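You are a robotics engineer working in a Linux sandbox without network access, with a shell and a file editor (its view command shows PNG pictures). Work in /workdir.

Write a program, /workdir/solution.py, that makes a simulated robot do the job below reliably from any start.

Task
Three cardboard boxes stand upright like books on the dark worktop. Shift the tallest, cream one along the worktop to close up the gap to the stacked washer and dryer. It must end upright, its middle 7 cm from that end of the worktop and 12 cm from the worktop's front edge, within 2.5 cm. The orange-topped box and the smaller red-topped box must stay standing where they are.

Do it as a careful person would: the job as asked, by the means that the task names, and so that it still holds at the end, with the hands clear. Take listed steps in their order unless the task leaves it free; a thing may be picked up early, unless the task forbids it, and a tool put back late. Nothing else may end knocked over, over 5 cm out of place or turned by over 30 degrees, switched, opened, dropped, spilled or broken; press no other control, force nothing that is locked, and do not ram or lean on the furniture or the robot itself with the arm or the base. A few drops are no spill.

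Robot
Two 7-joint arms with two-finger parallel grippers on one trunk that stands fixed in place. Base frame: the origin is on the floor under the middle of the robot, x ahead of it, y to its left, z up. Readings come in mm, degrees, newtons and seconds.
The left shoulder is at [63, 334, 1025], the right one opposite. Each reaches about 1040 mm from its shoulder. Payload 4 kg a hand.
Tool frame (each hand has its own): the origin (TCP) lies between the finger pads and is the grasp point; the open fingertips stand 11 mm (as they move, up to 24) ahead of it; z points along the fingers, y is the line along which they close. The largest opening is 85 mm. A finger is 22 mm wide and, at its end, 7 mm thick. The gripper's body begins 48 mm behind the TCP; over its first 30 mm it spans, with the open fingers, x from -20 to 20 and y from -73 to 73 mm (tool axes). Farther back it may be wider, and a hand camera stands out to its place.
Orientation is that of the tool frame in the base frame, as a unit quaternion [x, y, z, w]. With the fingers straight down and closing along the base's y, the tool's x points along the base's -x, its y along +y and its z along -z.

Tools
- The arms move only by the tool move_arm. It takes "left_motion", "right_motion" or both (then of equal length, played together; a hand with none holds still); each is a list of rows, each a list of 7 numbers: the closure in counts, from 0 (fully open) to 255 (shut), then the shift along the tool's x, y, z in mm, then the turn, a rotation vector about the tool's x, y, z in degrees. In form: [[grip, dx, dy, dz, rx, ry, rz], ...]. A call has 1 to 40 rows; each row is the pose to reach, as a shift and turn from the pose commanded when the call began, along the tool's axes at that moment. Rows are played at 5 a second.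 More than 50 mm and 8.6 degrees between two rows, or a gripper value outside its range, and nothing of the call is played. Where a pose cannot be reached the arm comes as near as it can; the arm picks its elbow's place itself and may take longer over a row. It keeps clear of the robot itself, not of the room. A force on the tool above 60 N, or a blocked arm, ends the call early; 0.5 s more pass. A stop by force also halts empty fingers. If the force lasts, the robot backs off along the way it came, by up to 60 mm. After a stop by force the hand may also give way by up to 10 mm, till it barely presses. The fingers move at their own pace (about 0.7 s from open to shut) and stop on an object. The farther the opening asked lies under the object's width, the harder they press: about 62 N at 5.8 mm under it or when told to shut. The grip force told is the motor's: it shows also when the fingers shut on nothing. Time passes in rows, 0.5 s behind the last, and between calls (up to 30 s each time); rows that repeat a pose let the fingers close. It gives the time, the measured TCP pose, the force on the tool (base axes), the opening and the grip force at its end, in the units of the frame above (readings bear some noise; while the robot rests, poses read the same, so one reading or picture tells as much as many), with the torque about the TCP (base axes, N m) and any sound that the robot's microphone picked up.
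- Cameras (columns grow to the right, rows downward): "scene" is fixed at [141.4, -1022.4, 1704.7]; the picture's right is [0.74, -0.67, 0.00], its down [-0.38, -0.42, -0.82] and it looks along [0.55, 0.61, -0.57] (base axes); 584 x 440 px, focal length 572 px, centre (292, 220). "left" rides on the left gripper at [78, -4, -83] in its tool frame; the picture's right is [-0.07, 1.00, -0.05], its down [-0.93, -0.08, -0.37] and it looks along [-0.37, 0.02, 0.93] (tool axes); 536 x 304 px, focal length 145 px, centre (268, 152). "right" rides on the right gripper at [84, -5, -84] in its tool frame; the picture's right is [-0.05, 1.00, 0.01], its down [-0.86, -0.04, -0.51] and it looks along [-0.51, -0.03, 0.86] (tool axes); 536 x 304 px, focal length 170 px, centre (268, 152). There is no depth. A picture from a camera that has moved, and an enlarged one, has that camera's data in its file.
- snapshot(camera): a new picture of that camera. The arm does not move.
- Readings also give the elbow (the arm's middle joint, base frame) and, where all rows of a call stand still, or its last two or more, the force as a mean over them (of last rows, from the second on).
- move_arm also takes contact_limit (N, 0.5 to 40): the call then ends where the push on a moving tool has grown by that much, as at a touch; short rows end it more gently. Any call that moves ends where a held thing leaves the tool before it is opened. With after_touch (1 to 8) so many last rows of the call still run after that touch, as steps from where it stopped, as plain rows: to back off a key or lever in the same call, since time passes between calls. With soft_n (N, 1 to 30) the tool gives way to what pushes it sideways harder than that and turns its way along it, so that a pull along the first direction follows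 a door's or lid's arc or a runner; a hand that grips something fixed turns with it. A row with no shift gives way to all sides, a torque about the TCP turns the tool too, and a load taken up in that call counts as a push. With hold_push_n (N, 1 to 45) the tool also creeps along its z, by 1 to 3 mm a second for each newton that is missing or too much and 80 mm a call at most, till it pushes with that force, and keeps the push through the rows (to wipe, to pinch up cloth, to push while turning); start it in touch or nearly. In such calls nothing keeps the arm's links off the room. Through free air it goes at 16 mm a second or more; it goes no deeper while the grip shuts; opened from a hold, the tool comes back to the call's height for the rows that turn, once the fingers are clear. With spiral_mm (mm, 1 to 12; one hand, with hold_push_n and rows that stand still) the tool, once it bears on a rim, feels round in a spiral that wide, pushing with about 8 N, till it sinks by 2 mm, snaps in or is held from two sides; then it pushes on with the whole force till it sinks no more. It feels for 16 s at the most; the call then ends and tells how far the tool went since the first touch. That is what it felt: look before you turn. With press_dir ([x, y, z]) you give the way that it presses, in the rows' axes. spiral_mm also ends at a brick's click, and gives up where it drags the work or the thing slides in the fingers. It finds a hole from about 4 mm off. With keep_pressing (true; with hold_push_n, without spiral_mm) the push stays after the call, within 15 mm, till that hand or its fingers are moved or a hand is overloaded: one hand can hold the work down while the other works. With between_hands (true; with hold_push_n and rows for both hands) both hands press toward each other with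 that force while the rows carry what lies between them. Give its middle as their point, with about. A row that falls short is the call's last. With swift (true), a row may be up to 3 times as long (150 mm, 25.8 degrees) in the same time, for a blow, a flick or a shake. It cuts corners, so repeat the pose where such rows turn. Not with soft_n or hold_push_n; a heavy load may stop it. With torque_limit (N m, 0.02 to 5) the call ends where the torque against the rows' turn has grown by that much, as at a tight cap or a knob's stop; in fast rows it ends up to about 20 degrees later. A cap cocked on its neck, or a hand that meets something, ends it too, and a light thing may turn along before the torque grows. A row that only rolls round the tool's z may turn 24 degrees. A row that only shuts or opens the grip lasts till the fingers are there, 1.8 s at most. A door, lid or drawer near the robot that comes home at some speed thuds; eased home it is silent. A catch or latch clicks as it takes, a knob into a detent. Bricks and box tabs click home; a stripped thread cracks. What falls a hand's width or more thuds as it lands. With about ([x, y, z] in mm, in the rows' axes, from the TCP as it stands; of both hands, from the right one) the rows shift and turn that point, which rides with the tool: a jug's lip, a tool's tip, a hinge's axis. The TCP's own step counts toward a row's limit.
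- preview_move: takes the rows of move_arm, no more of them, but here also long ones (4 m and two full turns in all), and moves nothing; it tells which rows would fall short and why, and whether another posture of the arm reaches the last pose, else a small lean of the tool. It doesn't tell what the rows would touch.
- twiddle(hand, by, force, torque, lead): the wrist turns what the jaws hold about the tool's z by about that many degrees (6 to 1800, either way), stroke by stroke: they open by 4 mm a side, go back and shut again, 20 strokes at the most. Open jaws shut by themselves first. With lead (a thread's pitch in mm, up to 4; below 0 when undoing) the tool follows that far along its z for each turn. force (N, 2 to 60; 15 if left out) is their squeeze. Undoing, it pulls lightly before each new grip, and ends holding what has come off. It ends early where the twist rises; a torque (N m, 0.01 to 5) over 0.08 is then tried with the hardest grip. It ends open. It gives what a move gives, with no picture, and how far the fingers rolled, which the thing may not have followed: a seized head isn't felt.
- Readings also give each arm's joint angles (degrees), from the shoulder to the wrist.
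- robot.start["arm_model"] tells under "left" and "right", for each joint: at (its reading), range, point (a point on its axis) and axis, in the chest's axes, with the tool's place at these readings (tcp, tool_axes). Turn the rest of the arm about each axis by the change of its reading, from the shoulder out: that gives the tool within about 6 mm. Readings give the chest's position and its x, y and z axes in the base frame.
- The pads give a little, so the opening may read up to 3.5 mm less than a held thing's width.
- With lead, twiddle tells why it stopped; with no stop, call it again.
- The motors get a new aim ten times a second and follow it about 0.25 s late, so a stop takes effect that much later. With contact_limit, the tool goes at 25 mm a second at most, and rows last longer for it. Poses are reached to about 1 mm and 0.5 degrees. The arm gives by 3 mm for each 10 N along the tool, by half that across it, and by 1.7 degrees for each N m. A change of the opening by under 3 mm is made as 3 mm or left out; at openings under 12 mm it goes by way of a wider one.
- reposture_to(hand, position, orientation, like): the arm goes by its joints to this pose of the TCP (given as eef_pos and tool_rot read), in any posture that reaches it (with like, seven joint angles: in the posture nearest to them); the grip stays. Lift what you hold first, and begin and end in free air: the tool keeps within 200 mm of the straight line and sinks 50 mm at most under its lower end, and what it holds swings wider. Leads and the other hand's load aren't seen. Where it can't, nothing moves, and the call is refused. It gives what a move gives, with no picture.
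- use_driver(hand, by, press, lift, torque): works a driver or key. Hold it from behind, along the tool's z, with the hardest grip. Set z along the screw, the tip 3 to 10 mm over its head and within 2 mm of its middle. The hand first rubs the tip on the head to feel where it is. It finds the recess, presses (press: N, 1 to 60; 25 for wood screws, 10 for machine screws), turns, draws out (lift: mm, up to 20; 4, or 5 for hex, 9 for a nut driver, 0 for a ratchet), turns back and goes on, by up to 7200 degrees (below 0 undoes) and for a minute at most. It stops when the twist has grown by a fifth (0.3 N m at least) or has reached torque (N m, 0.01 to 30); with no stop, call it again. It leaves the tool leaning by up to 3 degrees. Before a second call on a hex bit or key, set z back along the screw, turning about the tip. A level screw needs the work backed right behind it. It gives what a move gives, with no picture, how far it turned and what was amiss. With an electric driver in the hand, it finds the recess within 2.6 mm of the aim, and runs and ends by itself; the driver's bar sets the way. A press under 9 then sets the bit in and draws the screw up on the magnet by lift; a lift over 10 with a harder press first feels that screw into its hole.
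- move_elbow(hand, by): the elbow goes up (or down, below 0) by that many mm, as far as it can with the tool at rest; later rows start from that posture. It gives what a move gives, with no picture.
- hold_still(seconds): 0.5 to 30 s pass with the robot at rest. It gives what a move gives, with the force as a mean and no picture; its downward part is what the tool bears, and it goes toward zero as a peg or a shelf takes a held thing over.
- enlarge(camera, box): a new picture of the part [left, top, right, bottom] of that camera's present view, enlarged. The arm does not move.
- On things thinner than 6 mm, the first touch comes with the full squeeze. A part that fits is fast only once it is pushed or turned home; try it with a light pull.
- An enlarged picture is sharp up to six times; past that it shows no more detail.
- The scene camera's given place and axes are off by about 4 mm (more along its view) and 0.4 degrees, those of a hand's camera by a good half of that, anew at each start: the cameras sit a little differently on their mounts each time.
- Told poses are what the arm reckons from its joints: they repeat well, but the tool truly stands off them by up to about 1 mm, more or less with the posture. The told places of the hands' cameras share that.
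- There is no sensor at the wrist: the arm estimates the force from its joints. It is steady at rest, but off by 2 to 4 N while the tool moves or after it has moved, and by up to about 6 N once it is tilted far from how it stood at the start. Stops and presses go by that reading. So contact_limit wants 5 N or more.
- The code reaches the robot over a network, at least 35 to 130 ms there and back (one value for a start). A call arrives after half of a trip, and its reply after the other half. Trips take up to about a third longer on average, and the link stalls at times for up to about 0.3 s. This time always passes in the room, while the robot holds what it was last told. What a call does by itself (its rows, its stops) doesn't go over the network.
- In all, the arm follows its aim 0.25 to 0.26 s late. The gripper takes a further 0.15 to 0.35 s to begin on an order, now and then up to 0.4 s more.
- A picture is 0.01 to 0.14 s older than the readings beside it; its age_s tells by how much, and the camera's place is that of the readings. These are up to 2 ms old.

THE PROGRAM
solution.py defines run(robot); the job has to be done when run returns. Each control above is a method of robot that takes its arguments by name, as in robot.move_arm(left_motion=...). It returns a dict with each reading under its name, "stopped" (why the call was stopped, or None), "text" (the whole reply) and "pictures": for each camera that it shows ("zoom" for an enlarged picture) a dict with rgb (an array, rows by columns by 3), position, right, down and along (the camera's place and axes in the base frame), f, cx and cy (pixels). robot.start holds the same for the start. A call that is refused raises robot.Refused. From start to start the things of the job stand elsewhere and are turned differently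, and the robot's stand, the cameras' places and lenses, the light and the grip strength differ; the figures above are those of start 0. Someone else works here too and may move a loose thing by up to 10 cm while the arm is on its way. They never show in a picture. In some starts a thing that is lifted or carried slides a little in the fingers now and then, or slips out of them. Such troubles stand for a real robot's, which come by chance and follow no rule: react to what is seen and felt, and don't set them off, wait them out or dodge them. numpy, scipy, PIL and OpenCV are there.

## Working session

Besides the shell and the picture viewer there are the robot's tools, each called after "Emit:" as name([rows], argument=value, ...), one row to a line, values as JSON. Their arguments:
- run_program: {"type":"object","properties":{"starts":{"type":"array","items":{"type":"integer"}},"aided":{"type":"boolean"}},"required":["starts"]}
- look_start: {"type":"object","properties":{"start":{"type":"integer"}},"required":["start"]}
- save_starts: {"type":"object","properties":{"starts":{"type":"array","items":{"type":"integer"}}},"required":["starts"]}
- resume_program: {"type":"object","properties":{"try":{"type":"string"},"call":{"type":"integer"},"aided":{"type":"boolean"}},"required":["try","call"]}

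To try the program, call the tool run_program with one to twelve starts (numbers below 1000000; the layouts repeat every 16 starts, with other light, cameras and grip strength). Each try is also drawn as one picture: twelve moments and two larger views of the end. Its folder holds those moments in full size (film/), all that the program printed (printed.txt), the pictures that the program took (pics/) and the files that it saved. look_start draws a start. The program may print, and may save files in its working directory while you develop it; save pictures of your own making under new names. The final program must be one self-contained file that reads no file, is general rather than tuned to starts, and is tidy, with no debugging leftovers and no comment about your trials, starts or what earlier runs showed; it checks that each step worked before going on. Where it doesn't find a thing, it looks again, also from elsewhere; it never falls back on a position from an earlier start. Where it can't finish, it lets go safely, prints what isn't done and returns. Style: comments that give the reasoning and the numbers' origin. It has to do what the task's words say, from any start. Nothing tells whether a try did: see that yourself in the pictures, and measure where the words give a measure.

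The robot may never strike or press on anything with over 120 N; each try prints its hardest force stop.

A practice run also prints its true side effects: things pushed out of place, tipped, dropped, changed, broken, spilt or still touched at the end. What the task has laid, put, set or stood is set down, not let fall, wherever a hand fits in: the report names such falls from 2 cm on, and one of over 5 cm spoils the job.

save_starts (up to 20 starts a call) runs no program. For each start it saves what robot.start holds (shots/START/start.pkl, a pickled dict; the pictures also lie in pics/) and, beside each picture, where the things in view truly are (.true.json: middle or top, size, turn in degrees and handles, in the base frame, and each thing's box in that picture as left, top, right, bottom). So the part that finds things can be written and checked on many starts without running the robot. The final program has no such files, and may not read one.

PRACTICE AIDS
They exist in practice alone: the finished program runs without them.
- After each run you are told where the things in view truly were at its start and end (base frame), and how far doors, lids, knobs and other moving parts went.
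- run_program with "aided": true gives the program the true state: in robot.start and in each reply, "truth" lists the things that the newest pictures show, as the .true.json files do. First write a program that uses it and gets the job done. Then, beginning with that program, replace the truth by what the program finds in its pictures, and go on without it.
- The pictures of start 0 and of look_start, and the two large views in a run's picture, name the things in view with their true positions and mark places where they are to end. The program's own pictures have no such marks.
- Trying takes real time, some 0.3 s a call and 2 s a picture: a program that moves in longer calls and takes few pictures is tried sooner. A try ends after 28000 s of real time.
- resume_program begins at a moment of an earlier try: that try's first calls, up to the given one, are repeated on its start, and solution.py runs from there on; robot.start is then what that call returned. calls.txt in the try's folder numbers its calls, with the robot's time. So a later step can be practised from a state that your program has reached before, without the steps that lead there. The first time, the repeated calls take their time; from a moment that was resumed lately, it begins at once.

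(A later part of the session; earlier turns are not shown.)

Emit:
run_program(starts=[0,1,2,3,4,5,7,8,9,10,11,13], aided=true)

```text
start 0: the program ran to its end; ended at 28 s after 19 calls; force stops 0; side effects: none; picture: runs/006_start0/film.png
truly, at the start (base frame, mm): household box middle [827.0, -385.0, 997.0], turned -23.0 degrees; dark worktop top [792.0, -330.0, 904.0], turned -92.0 degrees; household box middle [840.0, 3.0, 974.0], turned 169.0 degrees; household box middle [717.0, -475.0, 964.0], turned -171.0 degrees
truly, at the end (base frame, mm): household box middle [827.0, -385.0, 997.0], turned -23.0 degrees; dark worktop top [792.0, -330.0, 904.0], turned -92.0 degrees; household box middle [840.0, 3.0, 974.0], turned 169.0 degrees; household box middle [717.0, -475.0, 964.0], turned -171.0 degrees; mini oven function dial middle [920.0, -377.0, 1121.0], turned to 0.0 degrees (shut 0.0, open 140.0); mini oven timer dial middle [920.0, -377.0, 1025.0], turned to 0.0 degrees (shut 0.0, open 240.0); mini oven temperature dial middle [920.0, -377.0, 1216.0], turned to 0.0 degrees (shut 0.0, open 240.0); mini oven door middle [946.0, -99.0, 1116.0], turned to 0.0 degrees (shut 0.0, open 86.0); blender plug middle [915.0, -582.0, 928.0], turned 44.0 degrees; drill bit case lid middle [1083.0, -441.0, 1027.0], turned to -0.0 degrees (shut 0.0, open 100.0); drill bit case middle [1083.0, -462.0, 1027.0], turned -92.0 degrees; blender speed dial middle [1035.0, -592.0, 1004.0], turned to 0.0 degrees (shut 0.0, open 120.0); worktop drawer middle [887.0, -224.0, 758.0], slid to 0.0 (shut 0.0, open 400.0); tumble dryer door middle [693.0, 531.0, 1379.0], turned to 0.0 degrees (shut 0.0, open 115.0); tumble dryer condenser door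 middle [696.0, 643.0, 991.0], turned to 0.0 degrees (shut 0.0, open 110.0); mini oven rack middle [1106.0, -102.0, 1077.0], slid to 0.0 (shut 0.0, open 140.0)
truly, parts that move: tumble dryer door turns from 0 (shut) to 115 (open) degrees: 0 at the start, 0 to 0 on the way, 0 at the end; tumble dryer condenser door turns from 0 (shut) to 110 (open) degrees: 0 at the start, 0 to 0 on the way, 0 at the end; mini oven temperature dial turns from 0 (shut) to 240 (open) degrees: 0 at the start, 0 to 0 on the way, 0 at the end; mini oven door turns from 0 (shut) to 86 (open) degrees: 0 at the start, 0 to 0 on the way, 0 at the end; washing machine power button slides from 0 (shut) to 3 (open) mm: -0 at the start, -0 to -0 on the way, -0 at the end; mini oven function dial turns from 0 (shut) to 140 (open) degrees: 0 at the start, 0 to 0 on the way, 0 at the end; mini oven timer dial turns from 0 (shut) to 240 (open) degrees: 0 at the start, 0 to 0 on the way, 0 at the end; drill bit case lid turns from 0 (shut) to 100 (open) degrees: -0 at the start, -0 to -0 on the way, -0 at the end

start 1: the program ran to its end; ended at 32 s after 19 calls; force stops 0; side effects: none; picture: runs/006_start1/film.png
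truly, at the start (base frame, mm): household box middle [747.0, -360.0, 1005.0], turned -10.0 degrees; dark worktop top [802.0, -282.0, 909.0], turned -87.0 degrees; household box middle [849.0, -119.0, 981.0], turned -113.0 degrees; household box middle [798.0, -541.0, 971.0], turned 32.0 degrees; washing machine power button middle [633.0, 300.0, 841.0], slid to -0.0 (shut 0.0, open 3.0); washing machine start button middle [633.0, 300.0, 794.0], slid to -0.0 (shut 0.0, open 3.0)
truly, at the end (base frame, mm): household box middle [747.0, -360.0, 1005.0], turned -10.0 degrees; dark worktop top [802.0, -282.0, 909.0], turned -87.0 degrees; household box middle [849.0, -119.0, 981.0], turned -113.0 degrees; household box middle [798.0, -541.0, 971.0], turned 32.0 degrees; mini oven function dial middle [934.0, -318.0, 1126.0], turned to 0.0 degrees (shut 0.0, open 140.0); mini oven temperature dial middle [934.0, -318.0, 1221.0], turned to 0.0 degrees (shut 0.0, open 240.0); mini oven timer dial middle [934.0, -318.0, 1030.0], turned to 0.0 degrees (shut 0.0, open 240.0); tumble dryer door middle [630.0, 568.0, 1385.0], turned to 0.0 degrees (shut 0.0, open 115.0); tumble dryer condenser door middle [623.0, 680.0, 996.0], turned to 0.0 degrees (shut 0.0, open 110.0); mini oven door middle [936.0, -39.0, 1121.0], turned to 0.0 degrees (shut 0.0, open 86.0); blender plug middle [975.0, -516.0, 933.0], turned 6.0 degrees
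truly, parts that move: washing machine power button slides from 0 (shut) to 3 (open) mm: -0 at the start, -0 to -0 on the way, -0 at the end; washing machine start button slides from 0 (shut) to 3 (open) mm: -0 at the start, -0 to -0 on the way, -0 at the end; tumble dryer door turns from 0 (shut) to 115 (open) degrees: 0 at the start, 0 to 0 on the way, 0 at the end; tumble dryer condenser door turns from 0 (shut) to 110 (open) degrees: 0 at the start, 0 to 0 on the way, 0 at the end; mini oven door turns from 0 (shut) to 86 (open) degrees: 0 at the start, 0 to 0 on the way, 0 at the end; mini oven temperature dial turns from 0 (shut) to 240 (open) degrees: 0 at the start, 0 to 0 on the way, 0 at the end; mini oven function dial turns from 0 (shut) to 140 (open) degrees: 0 at the start, 0 to 0 on the way, 0 at the end; mini oven timer dial turns from 0 (shut) to 240 (open) degrees: 0 at the start, 0 to 0 on the way, 0 at the end

start 2: the program ran to its end; ended at 29 s after 19 calls; force stops 0; side effects: none; picture: runs/006_start2/film.png
truly, at the start (base frame, mm): household box middle [771.0, -384.0, 997.0], turned -18.0 degrees; dark worktop top [815.0, -294.0, 902.0], turned -86.0 degrees; household box middle [754.0, -95.0, 973.0], turned -41.0 degrees; household box middle [858.0, -460.0, 964.0], turned 150.0 degrees
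truly, at the end (base frame, mm): household box middle [771.0, -384.0, 997.0], turned -18.0 degrees; dark worktop top [815.0, -294.0, 902.0], turned -86.0 degrees; household box middle [754.0, -95.0, 973.0], turned -41.0 degrees; household box middle [858.0, -460.0, 964.0], turned 150.0 degrees; mini oven function dial middle [947.0, -328.0, 1119.0], turned to 0.0 degrees (shut 0.0, open 140.0); mini oven timer dial middle [947.0, -328.0, 1023.0], turned to 0.0 degrees (shut 0.0, open 240.0); mini oven temperature dial middle [947.0, -328.0, 1214.0], turned to 0.0 degrees (shut 0.0, open 240.0); tumble dryer door middle [633.0, 553.0, 1378.0], turned to 0.0 degrees (shut 0.0, open 115.0); tumble dryer condenser door middle [625.0, 665.0, 990.0], turned to 0.0 degrees (shut 0.0, open 110.0); mini oven door middle [946.0, -49.0, 1114.0], turned to 0.0 degrees (shut 0.0, open 86.0); blender plug middle [979.0, -555.0, 926.0], turned 11.0 degrees; drill bit case lid middle [1099.0, -380.0, 1026.0], turned to 0.0 degrees (shut 0.0, open 100.0); drill bit case middle [1099.0, -401.0, 1026.0], turned -93.0 degrees
truly, parts that move: tumble dryer door turns from 0 (shut) to 115 (open) degrees: 0 at the start, 0 to 0 on the way, 0 at the end; tumble dryer condenser door turns from 0 (shut) to 110 (open) degrees: 0 at the start, 0 to 0 on the way, 0 at the end; mini oven door turns from 0 (shut) to 86 (open) degrees: 0 at the start, 0 to 0 on the way, 0 at the end; mini oven temperature dial turns from 0 (shut) to 240 (open) degrees: 0 at the start, 0 to 0 on the way, 0 at the end; mini oven function dial turns from 0 (shut) to 140 (open) degrees: 0 at the start, 0 to 0 on the way, 0 at the end; mini oven timer dial turns from 0 (shut) to 240 (open) degrees: 0 at the start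, 0 to 0 on the way, 0 at the end; drill bit case lid turns from 0 (shut) to 100 (open) degrees: 0 at the start, 0 to 0 on the way, 0 at the end; blender speed dial turns from 0 (shut) to 120 (open) degrees: 0 at the start, 0 to 0 on the way, 0 at the end

start 3: the program ran to its end; ended at 30 s after 19 calls; force stops 0; side effects: none; picture: runs/006_start3/film.png
truly, at the start (base frame, mm): household box middle [749.0, -336.0, 1010.0], turned -16.0 degrees; household box middle [810.0, 43.0, 987.0], turned 165.0 degrees; household box middle [798.0, -549.0, 977.0], turned -149.0 degrees; washing machine power button middle [613.0, 308.0, 847.0], slid to -0.0 (shut 0.0, open 3.0); washing machine start button middle [613.0, 308.0, 800.0], slid to -0.0 (shut 0.0, open 3.0)
truly, at the end (base frame, mm): household box middle [749.0, -336.0, 1010.0], turned -16.0 degrees; dark worktop top [788.0, -272.0, 915.0], turned -86.0 degrees; household box middle [810.0, 43.0, 987.0], turned 165.0 degrees; household box middle [798.0, -549.0, 977.0], turned -149.0 degrees; mini oven function dial middle [920.0, -306.0, 1132.0], turned to 0.0 degrees (shut 0.0, open 140.0); mini oven temperature dial middle [920.0, -306.0, 1227.0], turned to 0.0 degrees (shut 0.0, open 240.0); mini oven timer dial middle [920.0, -306.0, 1036.0], turned to 0.0 degrees (shut 0.0, open 240.0); tumble dryer door middle [607.0, 576.0, 1391.0], turned to 0.0 degrees (shut 0.0, open 115.0); tumble dryer condenser door middle [599.0, 688.0, 1003.0], turned to 0.0 degrees (shut 0.0, open 110.0); mini oven door middle [919.0, -27.0, 1127.0], turned to 0.0 degrees (shut 0.0, open 86.0); drill bit case lid middle [1088.0, -353.0, 1054.0], turned to 0.0 degrees (shut 0.0,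 open 100.0); blender plug middle [977.0, -547.0, 939.0], turned -2.0 degrees
truly, parts that move: washing machine power button slides from 0 (shut) to 3 (open) mm: -0 at the start, -0 to -0 on the way, -0 at the end; washing machine start button slides from 0 (shut) to 3 (open) mm: -0 at the start, -0 to -0 on the way, -0 at the end; tumble dryer door turns from 0 (shut) to 115 (open) degrees: 0 at the start, 0 to 0 on the way, 0 at the end; tumble dryer condenser door turns from 0 (shut) to 110 (open) degrees: 0 at the start, 0 to 0 on the way, 0 at the end; mini oven door turns from 0 (shut) to 86 (open) degrees: 0 at the start, 0 to 0 on the way, 0 at the end; mini oven temperature dial turns from 0 (shut) to 240 (open) degrees: 0 at the start, 0 to 0 on the way, 0 at the end; mini oven function dial turns from 0 (shut) to 140 (open) degrees: 0 at the start, 0 to 0 on the way, 0 at the end; mini oven timer dial turns from 0 (shut) to 240 (open) degrees: 0 at the start, 0 to 0 on the way, 0 at the end

start 4: the program ran to its end; ended at 29 s after 19 calls; force stops 0; side effects: none; picture: runs/006_start4/film.png
truly, at the start (base frame, mm): household box middle [830.0, -196.0, 1007.0], turned -5.0 degrees; dark worktop top [847.0, -346.0, 914.0], turned -90.0 degrees; household box middle [751.0, -83.0, 984.0], turned -10.0 degrees; household box middle [897.0, -709.0, 974.0], turned 87.0 degrees; washing machine power button middle [705.0, 243.0, 846.0], slid to -0.0 (shut 0.0, open 3.0)
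truly, at the end (base frame, mm): household box middle [830.0, -196.0, 1007.0], turned -5.0 degrees; dark worktop top [847.0, -346.0, 914.0], turned -90.0 degrees; household box middle [751.0, -83.0, 984.0], turned -10.0 degrees; household box middle [897.0, -709.0, 974.0], turned 87.0 degrees; mini oven door middle [992.0, -109.0, 1126.0], turned to 0.0 degrees (shut 0.0, open 86.0); mini oven function dial middle [977.0, -388.0, 1131.0], turned to 0.0 degrees (shut 0.0, open 140.0); mini oven timer dial middle [977.0, -388.0, 1035.0], turned to 0.0 degrees (shut 0.0, open 240.0); mini oven temperature dial middle [977.0, -388.0, 1226.0], turned to 0.0 degrees (shut 0.0, open 240.0); worktop drawer middle [938.0, -236.0, 768.0], slid to 0.0 (shut 0.0, open 400.0); mini oven rack middle [1152.0, -106.0, 1088.0], slid to 0.0 (shut 0.0, open 140.0); tumble dryer door middle [715.0, 511.0, 1390.0], turned to 0.0 degrees (shut 0.0, open 115.0); tumble dryer condenser door middle [713.0, 623.0, 1001.0], turned to 0.0 degrees (shut 0.0, open 110.0)
truly, parts that move: washing machine power button slides from 0 (shut) to 3 (open) mm: -0 at the start, -0 to -0 on the way, -0 at the end; tumble dryer door turns from 0 (shut) to 115 (open) degrees: 0 at the start, 0 to 0 on the way, 0 at the end; tumble dryer condenser door turns from 0 (shut) to 110 (open) degrees: 0 at the start, 0 to 0 on the way, 0 at the end; mini oven door turns from 0 (shut) to 86 (open) degrees: 0 at the start, 0 to 0 on the way, 0 at the end; mini oven temperature dial turns from 0 (shut) to 240 (open) degrees: 0 at the start, 0 to 0 on the way, 0 at the end; mini oven function dial turns from 0 (shut) to 140 (open) degrees: 0 at the start, 0 to 0 on the way, 0 at the end; mini oven timer dial turns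 from 0 (shut) to 240 (open) degrees: 0 at the start, 0 to 0 on the way, 0 at the end; worktop drawer slides from 0 (shut) to 400 (open) mm: 0 at the start, 0 to 0 on the way, 0 at the end

start 5: the program ran to its end; ended at 30 s after 19 calls; force stops 0; side effects: none; picture: runs/006_start5/film.png
truly, at the start (base frame, mm): household box middle [844.0, -209.0, 997.0], turned -34.0 degrees; dark worktop top [820.0, -403.0, 904.0], turned -95.0 degrees; household box middle [870.0, -60.0, 974.0], turned 17.0 degrees; household box middle [880.0, -551.0, 965.0], turned -60.0 degrees
truly, at the end (base frame, mm): household box middle [844.0, -209.0, 997.0], turned -34.0 degrees; dark worktop top [820.0, -403.0, 904.0], turned -95.0 degrees; household box middle [870.0, -60.0, 974.0], turned 17.0 degrees; household box middle [880.0, -551.0, 965.0], turned -60.0 degrees; mini oven door middle [988.0, -182.0, 1116.0], turned to 0.0 degrees (shut 0.0, open 86.0); mini oven function dial middle [945.0, -458.0, 1121.0], turned to 0.0 degrees (shut 0.0, open 140.0); mini oven timer dial middle [945.0, -458.0, 1025.0], turned to 0.0 degrees (shut 0.0, open 240.0); mini oven temperature dial middle [945.0, -458.0, 1216.0], turned to 0.0 degrees (shut 0.0, open 240.0); mini oven rack middle [1147.0, -195.0, 1078.0], slid to 0.0 (shut 0.0, open 140.0); worktop drawer middle [921.0, -303.0, 758.0], slid to 0.0 (shut 0.0, open 400.0); washing machine power button middle [737.0, 197.0, 836.0], slid to -0.0 (shut 0.0, open 3.0)
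truly, parts that move: mini oven door turns from 0 (shut) to 86 (open) degrees: 0 at the start, 0 to 0 on the way, 0 at the end; mini oven function dial turns from 0 (shut) to 140 (open) degrees: 0 at the start, 0 to 0 on the way, 0 at the end; mini oven temperature dial turns from 0 (shut) to 240 (open) degrees: 0 at the start, 0 to 0 on the way, 0 at the end; washing machine power button slides from 0 (shut) to 3 (open) mm: -0 at the start, -0 to -0 on the way, -0 at the end; mini oven timer dial turns from 0 (shut) to 240 (open) degrees: 0 at the start, 0 to 0 on the way, 0 at the end; mini oven rack slides from 0 (shut) to 140 (open) mm: 0 at the start, 0 to 0 on the way, 0 at the end; worktop drawer slides from 0 (shut) to 400 (open) mm: 0 at the start, 0 to 0 on the way, 0 at the end; drill bit case lid turns from 0 (shut) to 100 (open) degrees: -0 at the start, -0 to -0 on the way, -0 at the end

start 7: the program ran to its end; ended at 30 s after 19 calls; force stops 0; side effects: none; picture: runs/006_start7/film.png
truly, at the start (base frame, mm): household box middle [848.0, -368.0, 1000.0], turned -12.0 degrees; household box middle [745.0, -250.0, 977.0], turned -93.0 degrees; household box middle [884.0, -562.0, 968.0], turned -48.0 degrees; washing machine power button middle [668.0, 313.0, 839.0], slid to -0.0 (shut 0.0, open 3.0); washing machine start button middle [668.0, 313.0, 792.0], slid to -0.0 (shut 0.0, open 3.0)
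truly, at the end (base frame, mm): household box middle [848.0, -368.0, 1000.0], turned -12.0 degrees; dark worktop top [849.0, -265.0, 907.0], turned -86.0 degrees; household box middle [745.0, -250.0, 977.0], turned -93.0 degrees; household box middle [884.0, -562.0, 968.0], turned -48.0 degrees; mini oven function dial middle [982.0, -298.0, 1124.0], turned to 0.0 degrees (shut 0.0, open 140.0); mini oven timer dial middle [982.0, -298.0, 1028.0], turned to 0.0 degrees (shut 0.0, open 240.0); mini oven temperature dial middle [982.0, -298.0, 1219.0], turned to 0.0 degrees (shut 0.0, open 240.0); blender plug middle [991.0, -522.0, 931.0], turned 34.0 degrees; tumble dryer door middle [660.0, 581.0, 1383.0], turned to 0.0 degrees (shut 0.0, open 115.0); mini oven door middle [978.0, -19.0, 1119.0], turned to 0.0 degrees (shut 0.0, open 86.0); drill bit case lid middle [1150.0, -343.0, 1044.0], turned to 0.0 degrees (shut 0.0, open 100.0); drill bit case middle [1153.0, -366.0, 1044.0], turned -86.0 degrees; blender speed dial middle [1118.0, -499.0, 1007.0], turned to 0.0 degrees (shut 0.0, open 120.0); tumble dryer condenser door middle [650.0, 693.0, 994.0], turned to 0.0 degrees (shut 0.0, open 110.0)
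truly, parts that move: washing machine power button slides from 0 (shut) to 3 (open) mm: -0 at the start, -0 to -0 on the way, -0 at the end; washing machine start button slides from 0 (shut) to 3 (open) mm: -0 at the start, -0 to -0 on the way, -0 at the end; tumble dryer door turns from 0 (shut) to 115 (open) degrees: 0 at the start, 0 to 0 on the way, 0 at the end; tumble dryer condenser door turns from 0 (shut) to 110 (open) degrees: 0 at the start, 0 to 0 on the way, 0 at the end; mini oven door turns from 0 (shut) to 86 (open) degrees: 0 at the start, 0 to 0 on the way, 0 at the end; mini oven temperature dial turns from 0 (shut) to 240 (open) degrees: 0 at the start, 0 to 0 on the way, 0 at the end; mini oven function dial turns from 0 (shut) to 140 (open) degrees: 0 at the start, 0 to 0 on the way, 0 at the end; mini oven timer dial turns from 0 (shut) to 240 (open) degrees: 0 at the start, 0 to 0 on the way, 0 at the end

start 8: the program ran to its end; ended at 32 s after 19 calls; force stops 0; side effects: none; picture: runs/006_start8/film.png
truly, at the start (base frame, mm): household box middle [759.0, -507.0, 996.0], turned -22.0 degrees; dark worktop top [836.0, -375.0, 899.0], turned -93.0 degrees; household box middle [800.0, -200.0, 972.0], turned 61.0 degrees; household box middle [805.0, -710.0, 962.0], turned -143.0 degrees
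truly, at the end (base frame, mm): household box middle [759.0, -507.0, 996.0], turned -22.0 degrees; dark worktop top [836.0, -375.0, 899.0], turned -93.0 degrees; household box middle [800.0, -200.0, 972.0], turned 61.0 degrees; household box middle [805.0, -710.0, 962.0], turned -143.0 degrees; mini oven function dial middle [964.0, -425.0, 1116.0], turned to 0.0 degrees (shut 0.0, open 140.0); mini oven temperature dial middle [964.0, -425.0, 1211.0], turned to 0.0 degrees (shut 0.0, open 240.0); mini oven timer dial middle [964.0, -425.0, 1020.0], turned to 0.0 degrees (shut 0.0, open 240.0); blender plug middle [967.0, -653.0, 923.0], turned 4.0 degrees
truly, parts that move: mini oven door turns from 0 (shut) to 86 (open) degrees: 0 at the start, 0 to 0 on the way, 0 at the end; mini oven temperature dial turns from 0 (shut) to 240 (open) degrees: 0 at the start, 0 to 0 on the way, 0 at the end; mini oven function dial turns from 0 (shut) to 140 (open) degrees: 0 at the start, 0 to 0 on the way, 0 at the end; mini oven timer dial turns from 0 (shut) to 240 (open) degrees: 0 at the start, 0 to 0 on the way, 0 at the end; blender speed dial turns from 0 (shut) to 120 (open) degrees: 0 at the start, 0 to 0 on the way, 0 at the end; drill bit case lid turns from 0 (shut) to 100 (open) degrees: 0 at the start, 0 to 0 on the way, 0 at the end; worktop drawer slides from 0 (shut) to 400 (open) mm: 0 at the start, 0 to 0 on the way, 0 at the end; blender jug rotor turns from 0 (shut) to 360 (open) degrees: 0 at the start, 0 to 0 on the way, 0 at the end

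start 9: the program ran to its end; ended at 30 s after 19 calls; force stops 0; side effects: none; picture: runs/006_start9/film.png
truly, at the start (base frame, mm): household box middle [733.0, -363.0, 998.0], turned -10.0 degrees; dark worktop top [812.0, -359.0, 904.0], turned -95.0 degrees; household box middle [773.0, -51.0, 975.0], turned 130.0 degrees; household box middle [856.0, -646.0, 965.0], turned 17.0 degrees
truly, at the end (base frame, mm): household box middle [733.0, -363.0, 998.0], turned -10.0 degrees; dark worktop top [812.0, -359.0, 904.0], turned -95.0 degrees; household box middle [773.0, -51.0, 975.0], turned 130.0 degrees; household box middle [856.0, -646.0, 965.0], turned 17.0 degrees; mini oven function dial middle [937.0, -413.0, 1121.0], turned to 0.0 degrees (shut 0.0, open 140.0); mini oven timer dial middle [937.0, -413.0, 1025.0], turned to 0.0 degrees (shut 0.0, open 240.0); mini oven temperature dial middle [937.0, -413.0, 1216.0], turned to 0.0 degrees (shut 0.0, open 240.0); mini oven door middle [979.0, -137.0, 1116.0], turned to 0.0 degrees (shut 0.0, open 86.0)
truly, parts that move: mini oven door turns from 0 (shut) to 86 (open) degrees: 0 at the start, 0 to 0 on the way, 0 at the end; mini oven temperature dial turns from 0 (shut) to 240 (open) degrees: 0 at the start, 0 to 0 on the way, 0 at the end; mini oven function dial turns from 0 (shut) to 140 (open) degrees: 0 at the start, 0 to 0 on the way, 0 at the end; mini oven timer dial turns from 0 (shut) to 240 (open) degrees: 0 at the start, 0 to 0 on the way, 0 at the end; worktop drawer slides from 0 (shut) to 400 (open) mm: 0 at the start, 0 to 0 on the way, 0 at the end; drill bit case lid turns from 0 (shut) to 100 (open) degrees: 0 at the start, 0 to 0 on the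 way, 0 at the end; blender speed dial turns from 0 (shut) to 120 (open) degrees: 0 at the start, 0 to 0 on the way, 0 at the end

start 10: the program ran to its end; ended at 31 s after 19 calls; force stops 0; side effects: none; picture: runs/006_start10/film.png
truly, at the start (base frame, mm): household box middle [684.0, -341.0, 1001.0], turned 3.0 degrees; dark worktop top [806.0, -353.0, 904.0], turned -89.0 degrees; household box middle [876.0, -111.0, 976.0], turned -77.0 degrees; household box middle [712.0, -465.0, 967.0], turned -47.0 degrees
truly, at the end (base frame, mm): household box middle [684.0, -341.0, 1001.0], turned 3.0 degrees; dark worktop top [806.0, -353.0, 904.0], turned -89.0 degrees; household box middle [876.0, -111.0, 976.0], turned -77.0 degrees; household box middle [712.0, -465.0, 967.0], turned -47.0 degrees; mini oven function dial middle [937.0, -393.0, 1121.0], turned to 0.0 degrees (shut 0.0, open 140.0); mini oven temperature dial middle [937.0, -393.0, 1216.0], turned to 0.0 degrees (shut 0.0, open 240.0); mini oven timer dial middle [937.0, -393.0, 1025.0], turned to 0.0 degrees (shut 0.0, open 240.0); tumble dryer door middle [659.0, 501.0, 1380.0], turned to 0.0 degrees (shut 0.0, open 115.0); tumble dryer condenser door middle [655.0, 613.0, 991.0], turned to 0.0 degrees (shut 0.0, open 110.0); mini oven door middle [947.0, -114.0, 1116.0], turned to 0.0 degrees (shut 0.0, open 86.0)
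truly, parts that move: tumble dryer door turns from 0 (shut) to 115 (open) degrees: 0 at the start, 0 to 0 on the way, 0 at the end; tumble dryer condenser door turns from 0 (shut) to 110 (open) degrees: 0 at the start, 0 to 0 on the way, 0 at the end; mini oven door turns from 0 (shut) to 86 (open) degrees: 0 at the start, 0 to 0 on the way, 0 at the end; mini oven temperature dial turns from 0 (shut) to 240 (open) degrees: 0 at the start, 0 to 0 on the way, 0 at the end; mini oven function dial turns from 0 (shut) to 140 (open) degrees: 0 at the start, 0 to 0 on the way, 0 at the end; mini oven timer dial turns from 0 (shut) to 240 (open) degrees: 0 at the start, 0 to 0 on the way, 0 at the end; worktop drawer slides from 0 (shut) to 400 (open) mm: 0 at the start, 0 to 0 on the way, 0 at the end

start 11: the program ran to its end; ended at 30 s after 19 calls; force stops 0; side effects: none; picture: runs/006_start11/film.png
truly, at the start (base frame, mm): household box middle [782.0, -31.0, 996.0], turned -17.0 degrees; dark worktop top [882.0, -281.0, 902.0], turned -84.0 degrees; household box middle [836.0, 64.0, 973.0], turned 142.0 degrees; household box middle [827.0, -362.0, 963.0], turned 111.0 degrees; washing machine power button middle [679.0, 290.0, 834.0], slid to -0.0 (shut 0.0, open 3.0)
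truly, at the end (base frame, mm): household box middle [782.0, -31.0, 996.0], turned -17.0 degrees; dark worktop top [882.0, -281.0, 902.0], turned -84.0 degrees; household box middle [836.0, 64.0, 973.0], turned 142.0 degrees; household box middle [827.0, -362.0, 963.0], turned 111.0 degrees; mini oven door middle [1001.0, -30.0, 1114.0], turned to 0.0 degrees (shut 0.0, open 86.0); tumble dryer door middle [661.0, 558.0, 1378.0], turned to 0.0 degrees (shut 0.0, open 115.0); washing machine power button middle [679.0, 290.0, 834.0], slid to -0.0 (shut 0.0, open 3.0); tumble dryer condenser door middle [648.0, 669.0, 990.0], turned to 0.0 degrees (shut 0.0, open 110.0); washing machine start button middle [679.0, 290.0, 787.0], slid to -0.0 (shut 0.0, open 3.0)
truly, parts that move: washing machine power button slides from 0 (shut) to 3 (open) mm: -0 at the start, -0 to -0 on the way, -0 at the end; tumble dryer door turns from 0 (shut) to 115 (open) degrees: 0 at the start, 0 to 0 on the way, 0 at the end; tumble dryer condenser door turns from 0 (shut) to 110 (open) degrees: 0 at the start, 0 to 0 on the way, 0 at the end; mini oven door turns from 0 (shut) to 86 (open) degrees: 0 at the start, 0 to 0 on the way, 0 at the end; washing machine start button slides from 0 (shut) to 3 (open) mm: -0 at the start, -0 to -0 on the way, -0 at the end; mini oven function dial turns from 0 (shut) to 140 (open) degrees: 0 at the start, 0 to 0 on the way, 0 at the end; mini oven timer dial turns from 0 (shut) to 240 (open) degrees: 0 at the start, 0 to 0 on the way, 0 at the end; worktop drawer slides from 0 (shut) to 400 (open) mm: 0 at the start, 0 to 0 on the way, 0 at the end

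start 13: the program ran to its end; ended at 32 s after 19 calls; force stops 0; side effects: none; picture: runs/006_start13/film.png
truly, at the start (base frame, mm): household box middle [671.0, -54.0, 998.0], turned -25.0 degrees; dark worktop top [753.0, -420.0, 899.0], turned -95.0 degrees; household box middle [672.0, -240.0, 973.0], turned -113.0 degrees; household box middle [668.0, -578.0, 963.0], turned -117.0 degrees
truly, at the end (base frame, mm): household box middle [671.0, -54.0, 998.0], turned -25.0 degrees; dark worktop top [753.0, -420.0, 899.0], turned -95.0 degrees; household box middle [672.0, -240.0, 973.0], turned -113.0 degrees; household box middle [668.0, -578.0, 963.0], turned -117.0 degrees; washing machine power button middle [673.0, 180.0, 831.0], slid to -0.0 (shut 0.0, open 3.0); mini oven door middle [922.0, -200.0, 1111.0], turned to 0.0 degrees (shut 0.0, open 86.0); washing machine start button middle [673.0, 180.0, 784.0], slid to -0.0 (shut 0.0, open 3.0); tumble dryer door middle [710.0, 446.0, 1374.0], turned to 0.0 degrees (shut 0.0, open 115.0); tumble dryer condenser door middle [720.0, 557.0, 986.0], turned to 0.0 degrees (shut 0.0, open 110.0)
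truly, parts that move: tumble dryer door turns from 0 (shut) to 115 (open) degrees: 0 at the start, 0 to 0 on the way, 0 at the end; tumble dryer condenser door turns from 0 (shut) to 110 (open) degrees: 0 at the start, 0 to 0 on the way, 0 at the end; mini oven temperature dial turns from 0 (shut) to 240 (open) degrees: 0 at the start, 0 to 0 on the way, 0 at the end; mini oven function dial turns from 0 (shut) to 140 (open) degrees: 0 at the start, 0 to 0 on the way, 0 at the end; mini oven door turns from 0 (shut) to 86 (open) degrees: 0 at the start, 0 to 0 on the way, 0 at the end; washing machine power button slides from 0 (shut) to 3 (open) mm: -0 at the start, -0 to -0 on the way, -0 at the end; washing machine start button slides from 0 (shut) to 3 (open) mm: -0 at the start, -0 to -0 on the way, -0 at the end
```

```bash
cd /workdir; cat > data.py <<'E'
import pickle,glob,numpy as np,cv2
def proj(p,P):
    d=P-p['position']; z=d@p['along']
    return np.stack([p['cx']+p['f']*(d@p['right'])/z,p['cy']+p['f']*(d@p['down'])/z],-1)
def load():
    out=[]
    for f in sorted(glob.glob('runs/00[5-7]_*/out.pkl')):
        d=pickle.load(open(f,'rb')); s=int(f.split('start')[1].split('/')[0])
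        T=[t for k,v in d.items() for t in v.get('truth',[])]
        g=lambda n:[t for t in T if t['name']==n][0]
        v=np.array(g('tumble dryer door')['centre'])-g('mini oven temperature dial')['centre']
        a=np.degrees(np.arctan2(v[1],v[0]))-105.95
        w=g('dark worktop'); n=np.array([np.cos(np.radians(a)),np.sin(np.radians(a)),0]); u=np.array([-n[1],n[0],0])
        B=[t for t in T if t['name']=='household box']
        boxes={'cream':[b for b in B if b['size'][2]>170][0],'orange':[b for b in B if 135<b['size'][2]<170][0],'red':[b for b in B if b['size'][2]<135][0]}
        out.append(dict(s=s,d=d,yaw=a,ryaw=w['yaw']+90,n=n,u=u,top=np.array(w['top']),corner=np.array(w['top'])-130*n+530*u,boxes=boxes,T=T))
    return sorted(out,key=lambda o:o['s'])
E
cat > t1.py <<'E'
from data import *
from PIL import Image
D=load(); print([round(o['yaw']-o['ryaw'],2) for o in D])
G={0:(796,130),11:(820,175),13:(787,39)}
tiles=[]
for o in D:
    if o['s'] in G: d=np.r_[G[o['s']],0]-o['corner']; print('goal',d@o['n'],d@o['u'])
    A,B=np.meshgrid(np.arange(-50,150,1.),np.arange(60,-100,-1.))
    row=[]
    for k in ('v3','over'):
        p=o['d'][k]['pic']; uv=(proj(p,o['corner']+A[...,None]*o['n']+B[...,None]*o['u'])-0.5).astype(np.float32)
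        im=cv2.remap(p['rgb'],uv[...,0],uv[...,1],cv2.INTER_LINEAR); g=im.mean(2)
        pn=np.gradient(g[110:].mean(0)); pu=np.gradient(g[:,80:].mean(1))
        c=p['position']-o['corner']
        print(o['s'],k,'front',A[0,np.argmin(pn)],'end',B[30+np.argmin(pu[30:90]),0],'cam',round(c@o['n']),round(c@o['u']),end=' | ')
        im[::5,50]=(0,255,0); im[60,::5]=(0,255,0); row.append(im)
    print(); tiles.append(np.vstack(row))
o=D[0]
seen=set()
for t in o['T']:
    if t['name'] not in seen and 'centre' in t:
        seen.add(t['name']); f=lambda c:[round((np.array(c)-o['corner'])@a) for a in (o['n'],o['u'],[0,0,1])]
        print(t['name'],f(t['centre']),[f(h) for h in t.get('handles',[])],t.get('size',''))
Image.fromarray(np.vstack([np.hstack(tiles[:6]),np.hstack(tiles[6:12])])).save('pics/a.png')
E
python3 t1.py
```

```text
Traceback (most recent call last):
  File "/workdir/t1.py", line 3, in <module>
    D=load(); print([round(o['yaw']-o['ryaw'],2) for o in D])
  File "/workdir/data.py", line 11, in load
    v=np.array(g('tumble dryer door')['centre'])-g('mini oven temperature dial')['centre']
               ~^^^^^^^^^^^^^^^^^^^^^
  File "/workdir/data.py", line 10, in <lambda>
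    g=lambda n:[t for t in T if t['name']==n][0]
               ~~~~~~~~~~~~~~~~~~~~~~~~~~~~~~^^^
IndexError: list index out of range
```

View /workdir/pics/a.png

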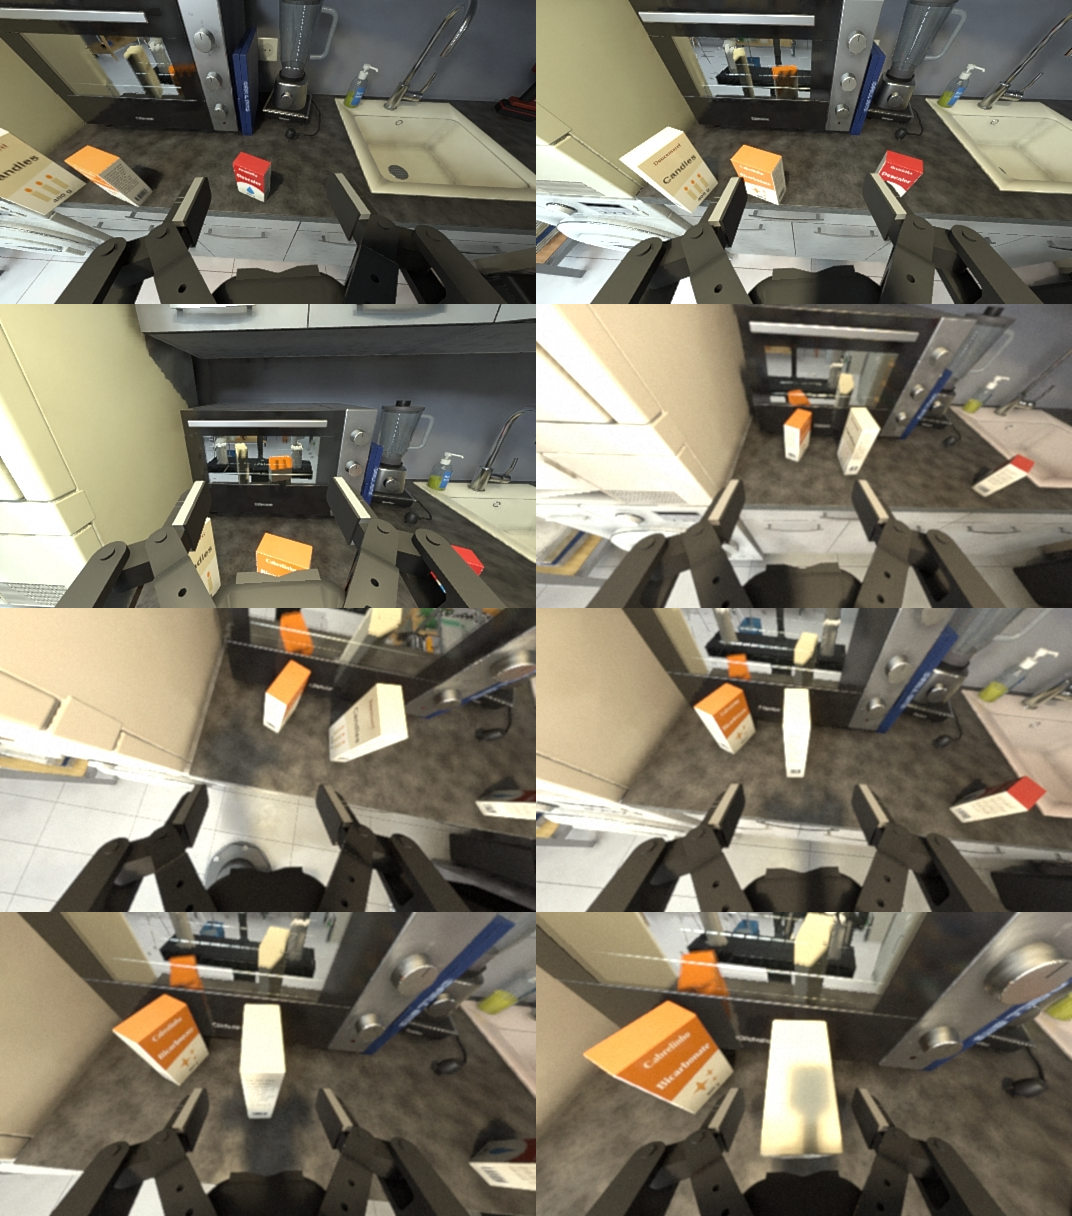

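```bash
cd /workdir; cat > data.py <<'E'
import pickle,glob,numpy as np,cv2
def proj(p,P):
    d=P-p['position']; z=d@p['along']
    return np.stack([p['cx']+p['f']*(d@p['right'])/z,p['cy']+p['f']*(d@p['down'])/z],-1)
# fixed landmarks as at layout 4
REF={'dark worktop':(847,-346),'washing machine power button':(705,243),'mini oven door':(992,-109),'mini oven function dial':(977,-388),'mini oven timer dial':(977,-388),'mini oven temperature dial':(977,-388),'worktop drawer':(938,-236),'mini oven rack':(1152,-106),'tumble dryer door':(715,511),'tumble dryer condenser door':(713,623)}
YAW4=0.38
def truth_frame(T):
    L={t['name']:t.get('centre',t.get('top')) for t in T if t['name'] in REF}
    a=np.array([complex(*REF[k]) for k in L]); b=np.array([complex(*L[k][:2]) for k in L])
    r=np.sum((b-b.mean())*np.conj(a-a.mean())); r/=abs(r)
    top=b.mean()+r*(complex(*REF['dark worktop'])-a.mean()); yaw=np.degrees(np.angle(r))+YAW4
    c=top+np.exp(1j*np.radians(yaw))*complex(-130,530)
    return np.array([c.real,c.imag,L['dark worktop'][2]]),yaw
def load():
    out=[]
    for f in sorted(glob.glob('runs/00[5-6]_*/out.pkl')):
        d=pickle.load(open(f,'rb')); s=int(f.split('start')[1].split('/')[0])
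        T=[t for k,v in d.items() for t in v.get('truth',[])]
        c,a=truth_frame(T)
        w=[t for t in T if t['name']=='dark worktop'][0]; n=np.array([np.cos(np.radians(a)),np.sin(np.radians(a)),0]); u=np.array([-n[1],n[0],0])
        B=[t for t in T if t['name']=='household box']
        boxes={'cream':[b for b in B if b['size'][2]>170][0],'orange':[b for b in B if 135<b['size'][2]<170][0],'red':[b for b in B if b['size'][2]<135][0]}
        out.append(dict(s=s,d=d,yaw=a,ryaw=w['yaw']+90,n=n,u=u,corner=c,boxes=boxes,T=T))
    return sorted(out,key=lambda o:o['s'])
E
sed -i 's/round(o\[.yaw.\]-o\[.ryaw.\],2)/float(round(o["yaw"]-o["ryaw"],2))/' t1.py; python3 t1.py
```

```text
[0.15, 0.05, -0.27, -0.35, 0.38, -0.33, -0.31, 0.25, -0.11, -0.16, 0.4, 0.37, -0.55]
goal 119.29129339738726 -69.95974150776343
0 v3 front -20.0 end -5.0 cam -219 -272 | 0 over front -8.0 end -3.0 cam -19 -188 | 
1 v3 front -20.0 end 1.0 cam -209 -290 | 1 over front -4.0 end 1.0 cam -20 -189 | 
2 v3 front -24.0 end 0.0 cam -219 -272 | 2 over front -7.0 end 0.0 cam -21 -191 | 
3 v3 front -21.0 end 21.0 cam -194 -297 | 3 over front -10.0 end -2.0 cam -22 -191 | 
4 v3 front -26.0 end 2.0 cam -264 -241 | 4 over front -9.0 end 2.0 cam -18 -189 | 
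5 v3 front -25.0 end 0.0 cam -269 -223 | 5 over front -10.0 end -1.0 cam -22 -190 | 
6 v3 front -20.0 end -23.0 cam -199 -209 | 6 over front -7.0 end -2.0 cam -20 -192 | 
7 v3 front -22.0 end -6.0 cam -253 -296 | 7 over front -5.0 end -4.0 cam -18 -190 | 
8 v3 front -26.0 end -3.0 cam -273 -236 | 8 over front -10.0 end -2.0 cam -22 -191 | 
9 v3 front -24.0 end -2.0 cam -259 -265 | 9 over front -10.0 end -1.0 cam -21 -190 | 
10 v3 front -26.0 end -4.0 cam -220 -228 | 10 over front -11.0 end -2.0 cam -17 -188 | 
goal 118.96961367908781 -70.04667969897186
11 v3 front -26.0 end 0.0 cam -275 -262 | 11 over front -9.0 end 1.0 cam -19 -188 | 
goal 119.33452386020372 -69.6492997525768
13 v3 front -22.0 end -1.0 cam -207 -201 | 13 over front -12.0 end -1.0 cam -24 -191 | 
household box [167, -584, 93] [] [93.0, 42.0, 186.0]
tumble dryer door [3, 328, 475] [[-13, 82, 468]] 
tumble dryer condenser door [3, 440, 87] [[-7, 273, 148]] 
mini oven temperature dial [260, -573, 312] [[257, -573, 312]] 
mini oven door [277, -294, 212] [[241, -288, 355]] 
washing machine power button [-8, 60, -68] [[-11, 60, -68]] 
mini oven function dial [260, -573, 217] [[257, -573, 217]] 
mini oven timer dial [260, -573, 121] [[257, -573, 121]] 
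blender plug [261, -778, 24] [] [36.0, 36.0, 49.0]
drill bit case lid [425, -631, 123] [[300, -633, 122]] 
drill bit case [425, -652, 123] [] [16.0, 245.0, 246.0]
blender speed dial [381, -784, 100] [[378, -783, 100]] 
worktop drawer [222, -421, -146] [[-6, -410, -106]] 
mini oven rack [437, -292, 173] [[302, -292, 175]] 
blender jug rotor [456, -799, 186] [] 
blender [456, -799, 84] [] [176.0, 176.0, 168.0]
blender jug [451, -825, 263] [] [176.0, 124.0, 215.0]
```

View /workdir/pics/a.png

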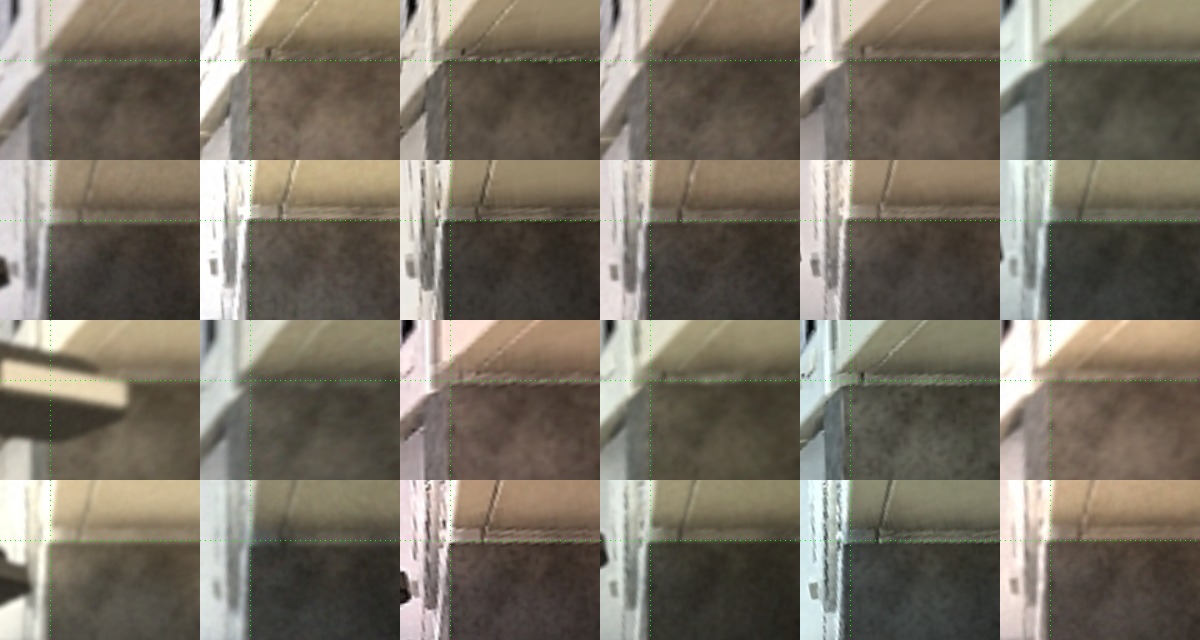

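```bash
cd /workdir
cat > t2.py <<'E'
from data import *
import json
D=load()
def top(p,b):
    a=np.radians(b['yaw']); f=np.array([np.cos(a),np.sin(a),0]); c=np.r_[b['centre'][:2],b['foot_top_z'][1]]
    uv=proj(p,c+np.linspace(-20,20,7)[:,None]*f).astype(int)
    h,w=p['rgb'].shape[:2]
    if (uv<0).any() or (uv[:,0]>=w).any() or (uv[:,1]>=(170 if h<400 else h)).any() or (c-p['position'])@p['along']<10: return None
    return np.median(p['rgb'][uv[:,1],uv[:,0]],0)
S={k:[] for k in ('cream','orange','red')}
for o in D:
    for k in ('v1','v2','v3','over','pre200','pre80','scene'):
        p=o['d'][k]['pic'] if k!='scene' else o['d']['start']['pictures']['scene']
        A,B=np.meshgrid(np.arange(20,240,10.),np.arange(-20,-900,-10.))
        uv=proj(p,o['corner']+A[...,None]*o['n']+B[...,None]*o['u']).reshape(-1,2).astype(int); h,w=p['rgb'].shape[:2]
        ok=(uv>=0).all(1)&(uv[:,0]<w)&(uv[:,1]<(175 if h<400 else h)); W=np.median(p['rgb'][uv[ok,1],uv[ok,0]],0)
        for n,b in o['boxes'].items():
            c=top(p,b)
            if c is not None:
                S[n].append([c.max(),c.max()/W.mean(),1-c.min()/c.max(),(c[1]-c[2])/max(c[0]-c[2],1),c[1]/c[0],W.mean()])
np.set_printoptions(precision=2,suppress=True)
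for n in S: print(n,len(S[n]),'max, ratio, sat, hue, g/r, W'); print(np.percentile(S[n],[0,3,10,50,90,97,100],axis=0).T)
E
python3 t2.py
```

```text
cream 82 max, ratio, sat, hue, g/r, W
[[ 84.   205.   226.2  254.   255.   255.   255.  ]
 [  1.1    2.56   2.87   3.32   3.56   3.76   3.9 ]
 [  0.     0.03   0.07   0.15   0.24   0.3    0.46]
 [  0.     0.49   0.72   0.97   1.12   1.59   3.09]
 [  0.79   0.86   0.95   1.     1.03   1.07   1.1 ]
 [ 55.67  61.    65.77  75.    87.93  98.43 107.33]]
orange 77 max, ratio, sat, hue, g/r, W
[[148.   205.4  224.   252.   255.   255.   255.  ]
 [  1.93   2.44   2.84   3.23   3.52   3.73   4.1 ]
 [  0.46   0.54   0.59   0.69   0.78   0.79   0.8 ]
 [  0.37   0.4    0.43   0.52   0.57   0.59   0.62]
 [  0.51   0.56   0.61   0.67   0.73   0.74   0.81]
 [ 55.67  62.99  66.27  75.67  88.8   99.58 107.33]]
red 74 max, ratio, sat, hue, g/r, W
[[142.   150.52 164.1  194.   239.   254.62 255.  ]
 [  2.11   2.15   2.34   2.56   2.93   3.2    3.41]
 [  0.23   0.62   0.66   0.73   0.77   0.78   0.84]
 [ -0.03  -0.01   0.05   0.13   0.19   0.21   0.79]
 [  0.27   0.29   0.3    0.36   0.42   0.44   0.95]
 [ 55.67  60.44  65.67  75.    87.8   98.47 107.33]]
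```

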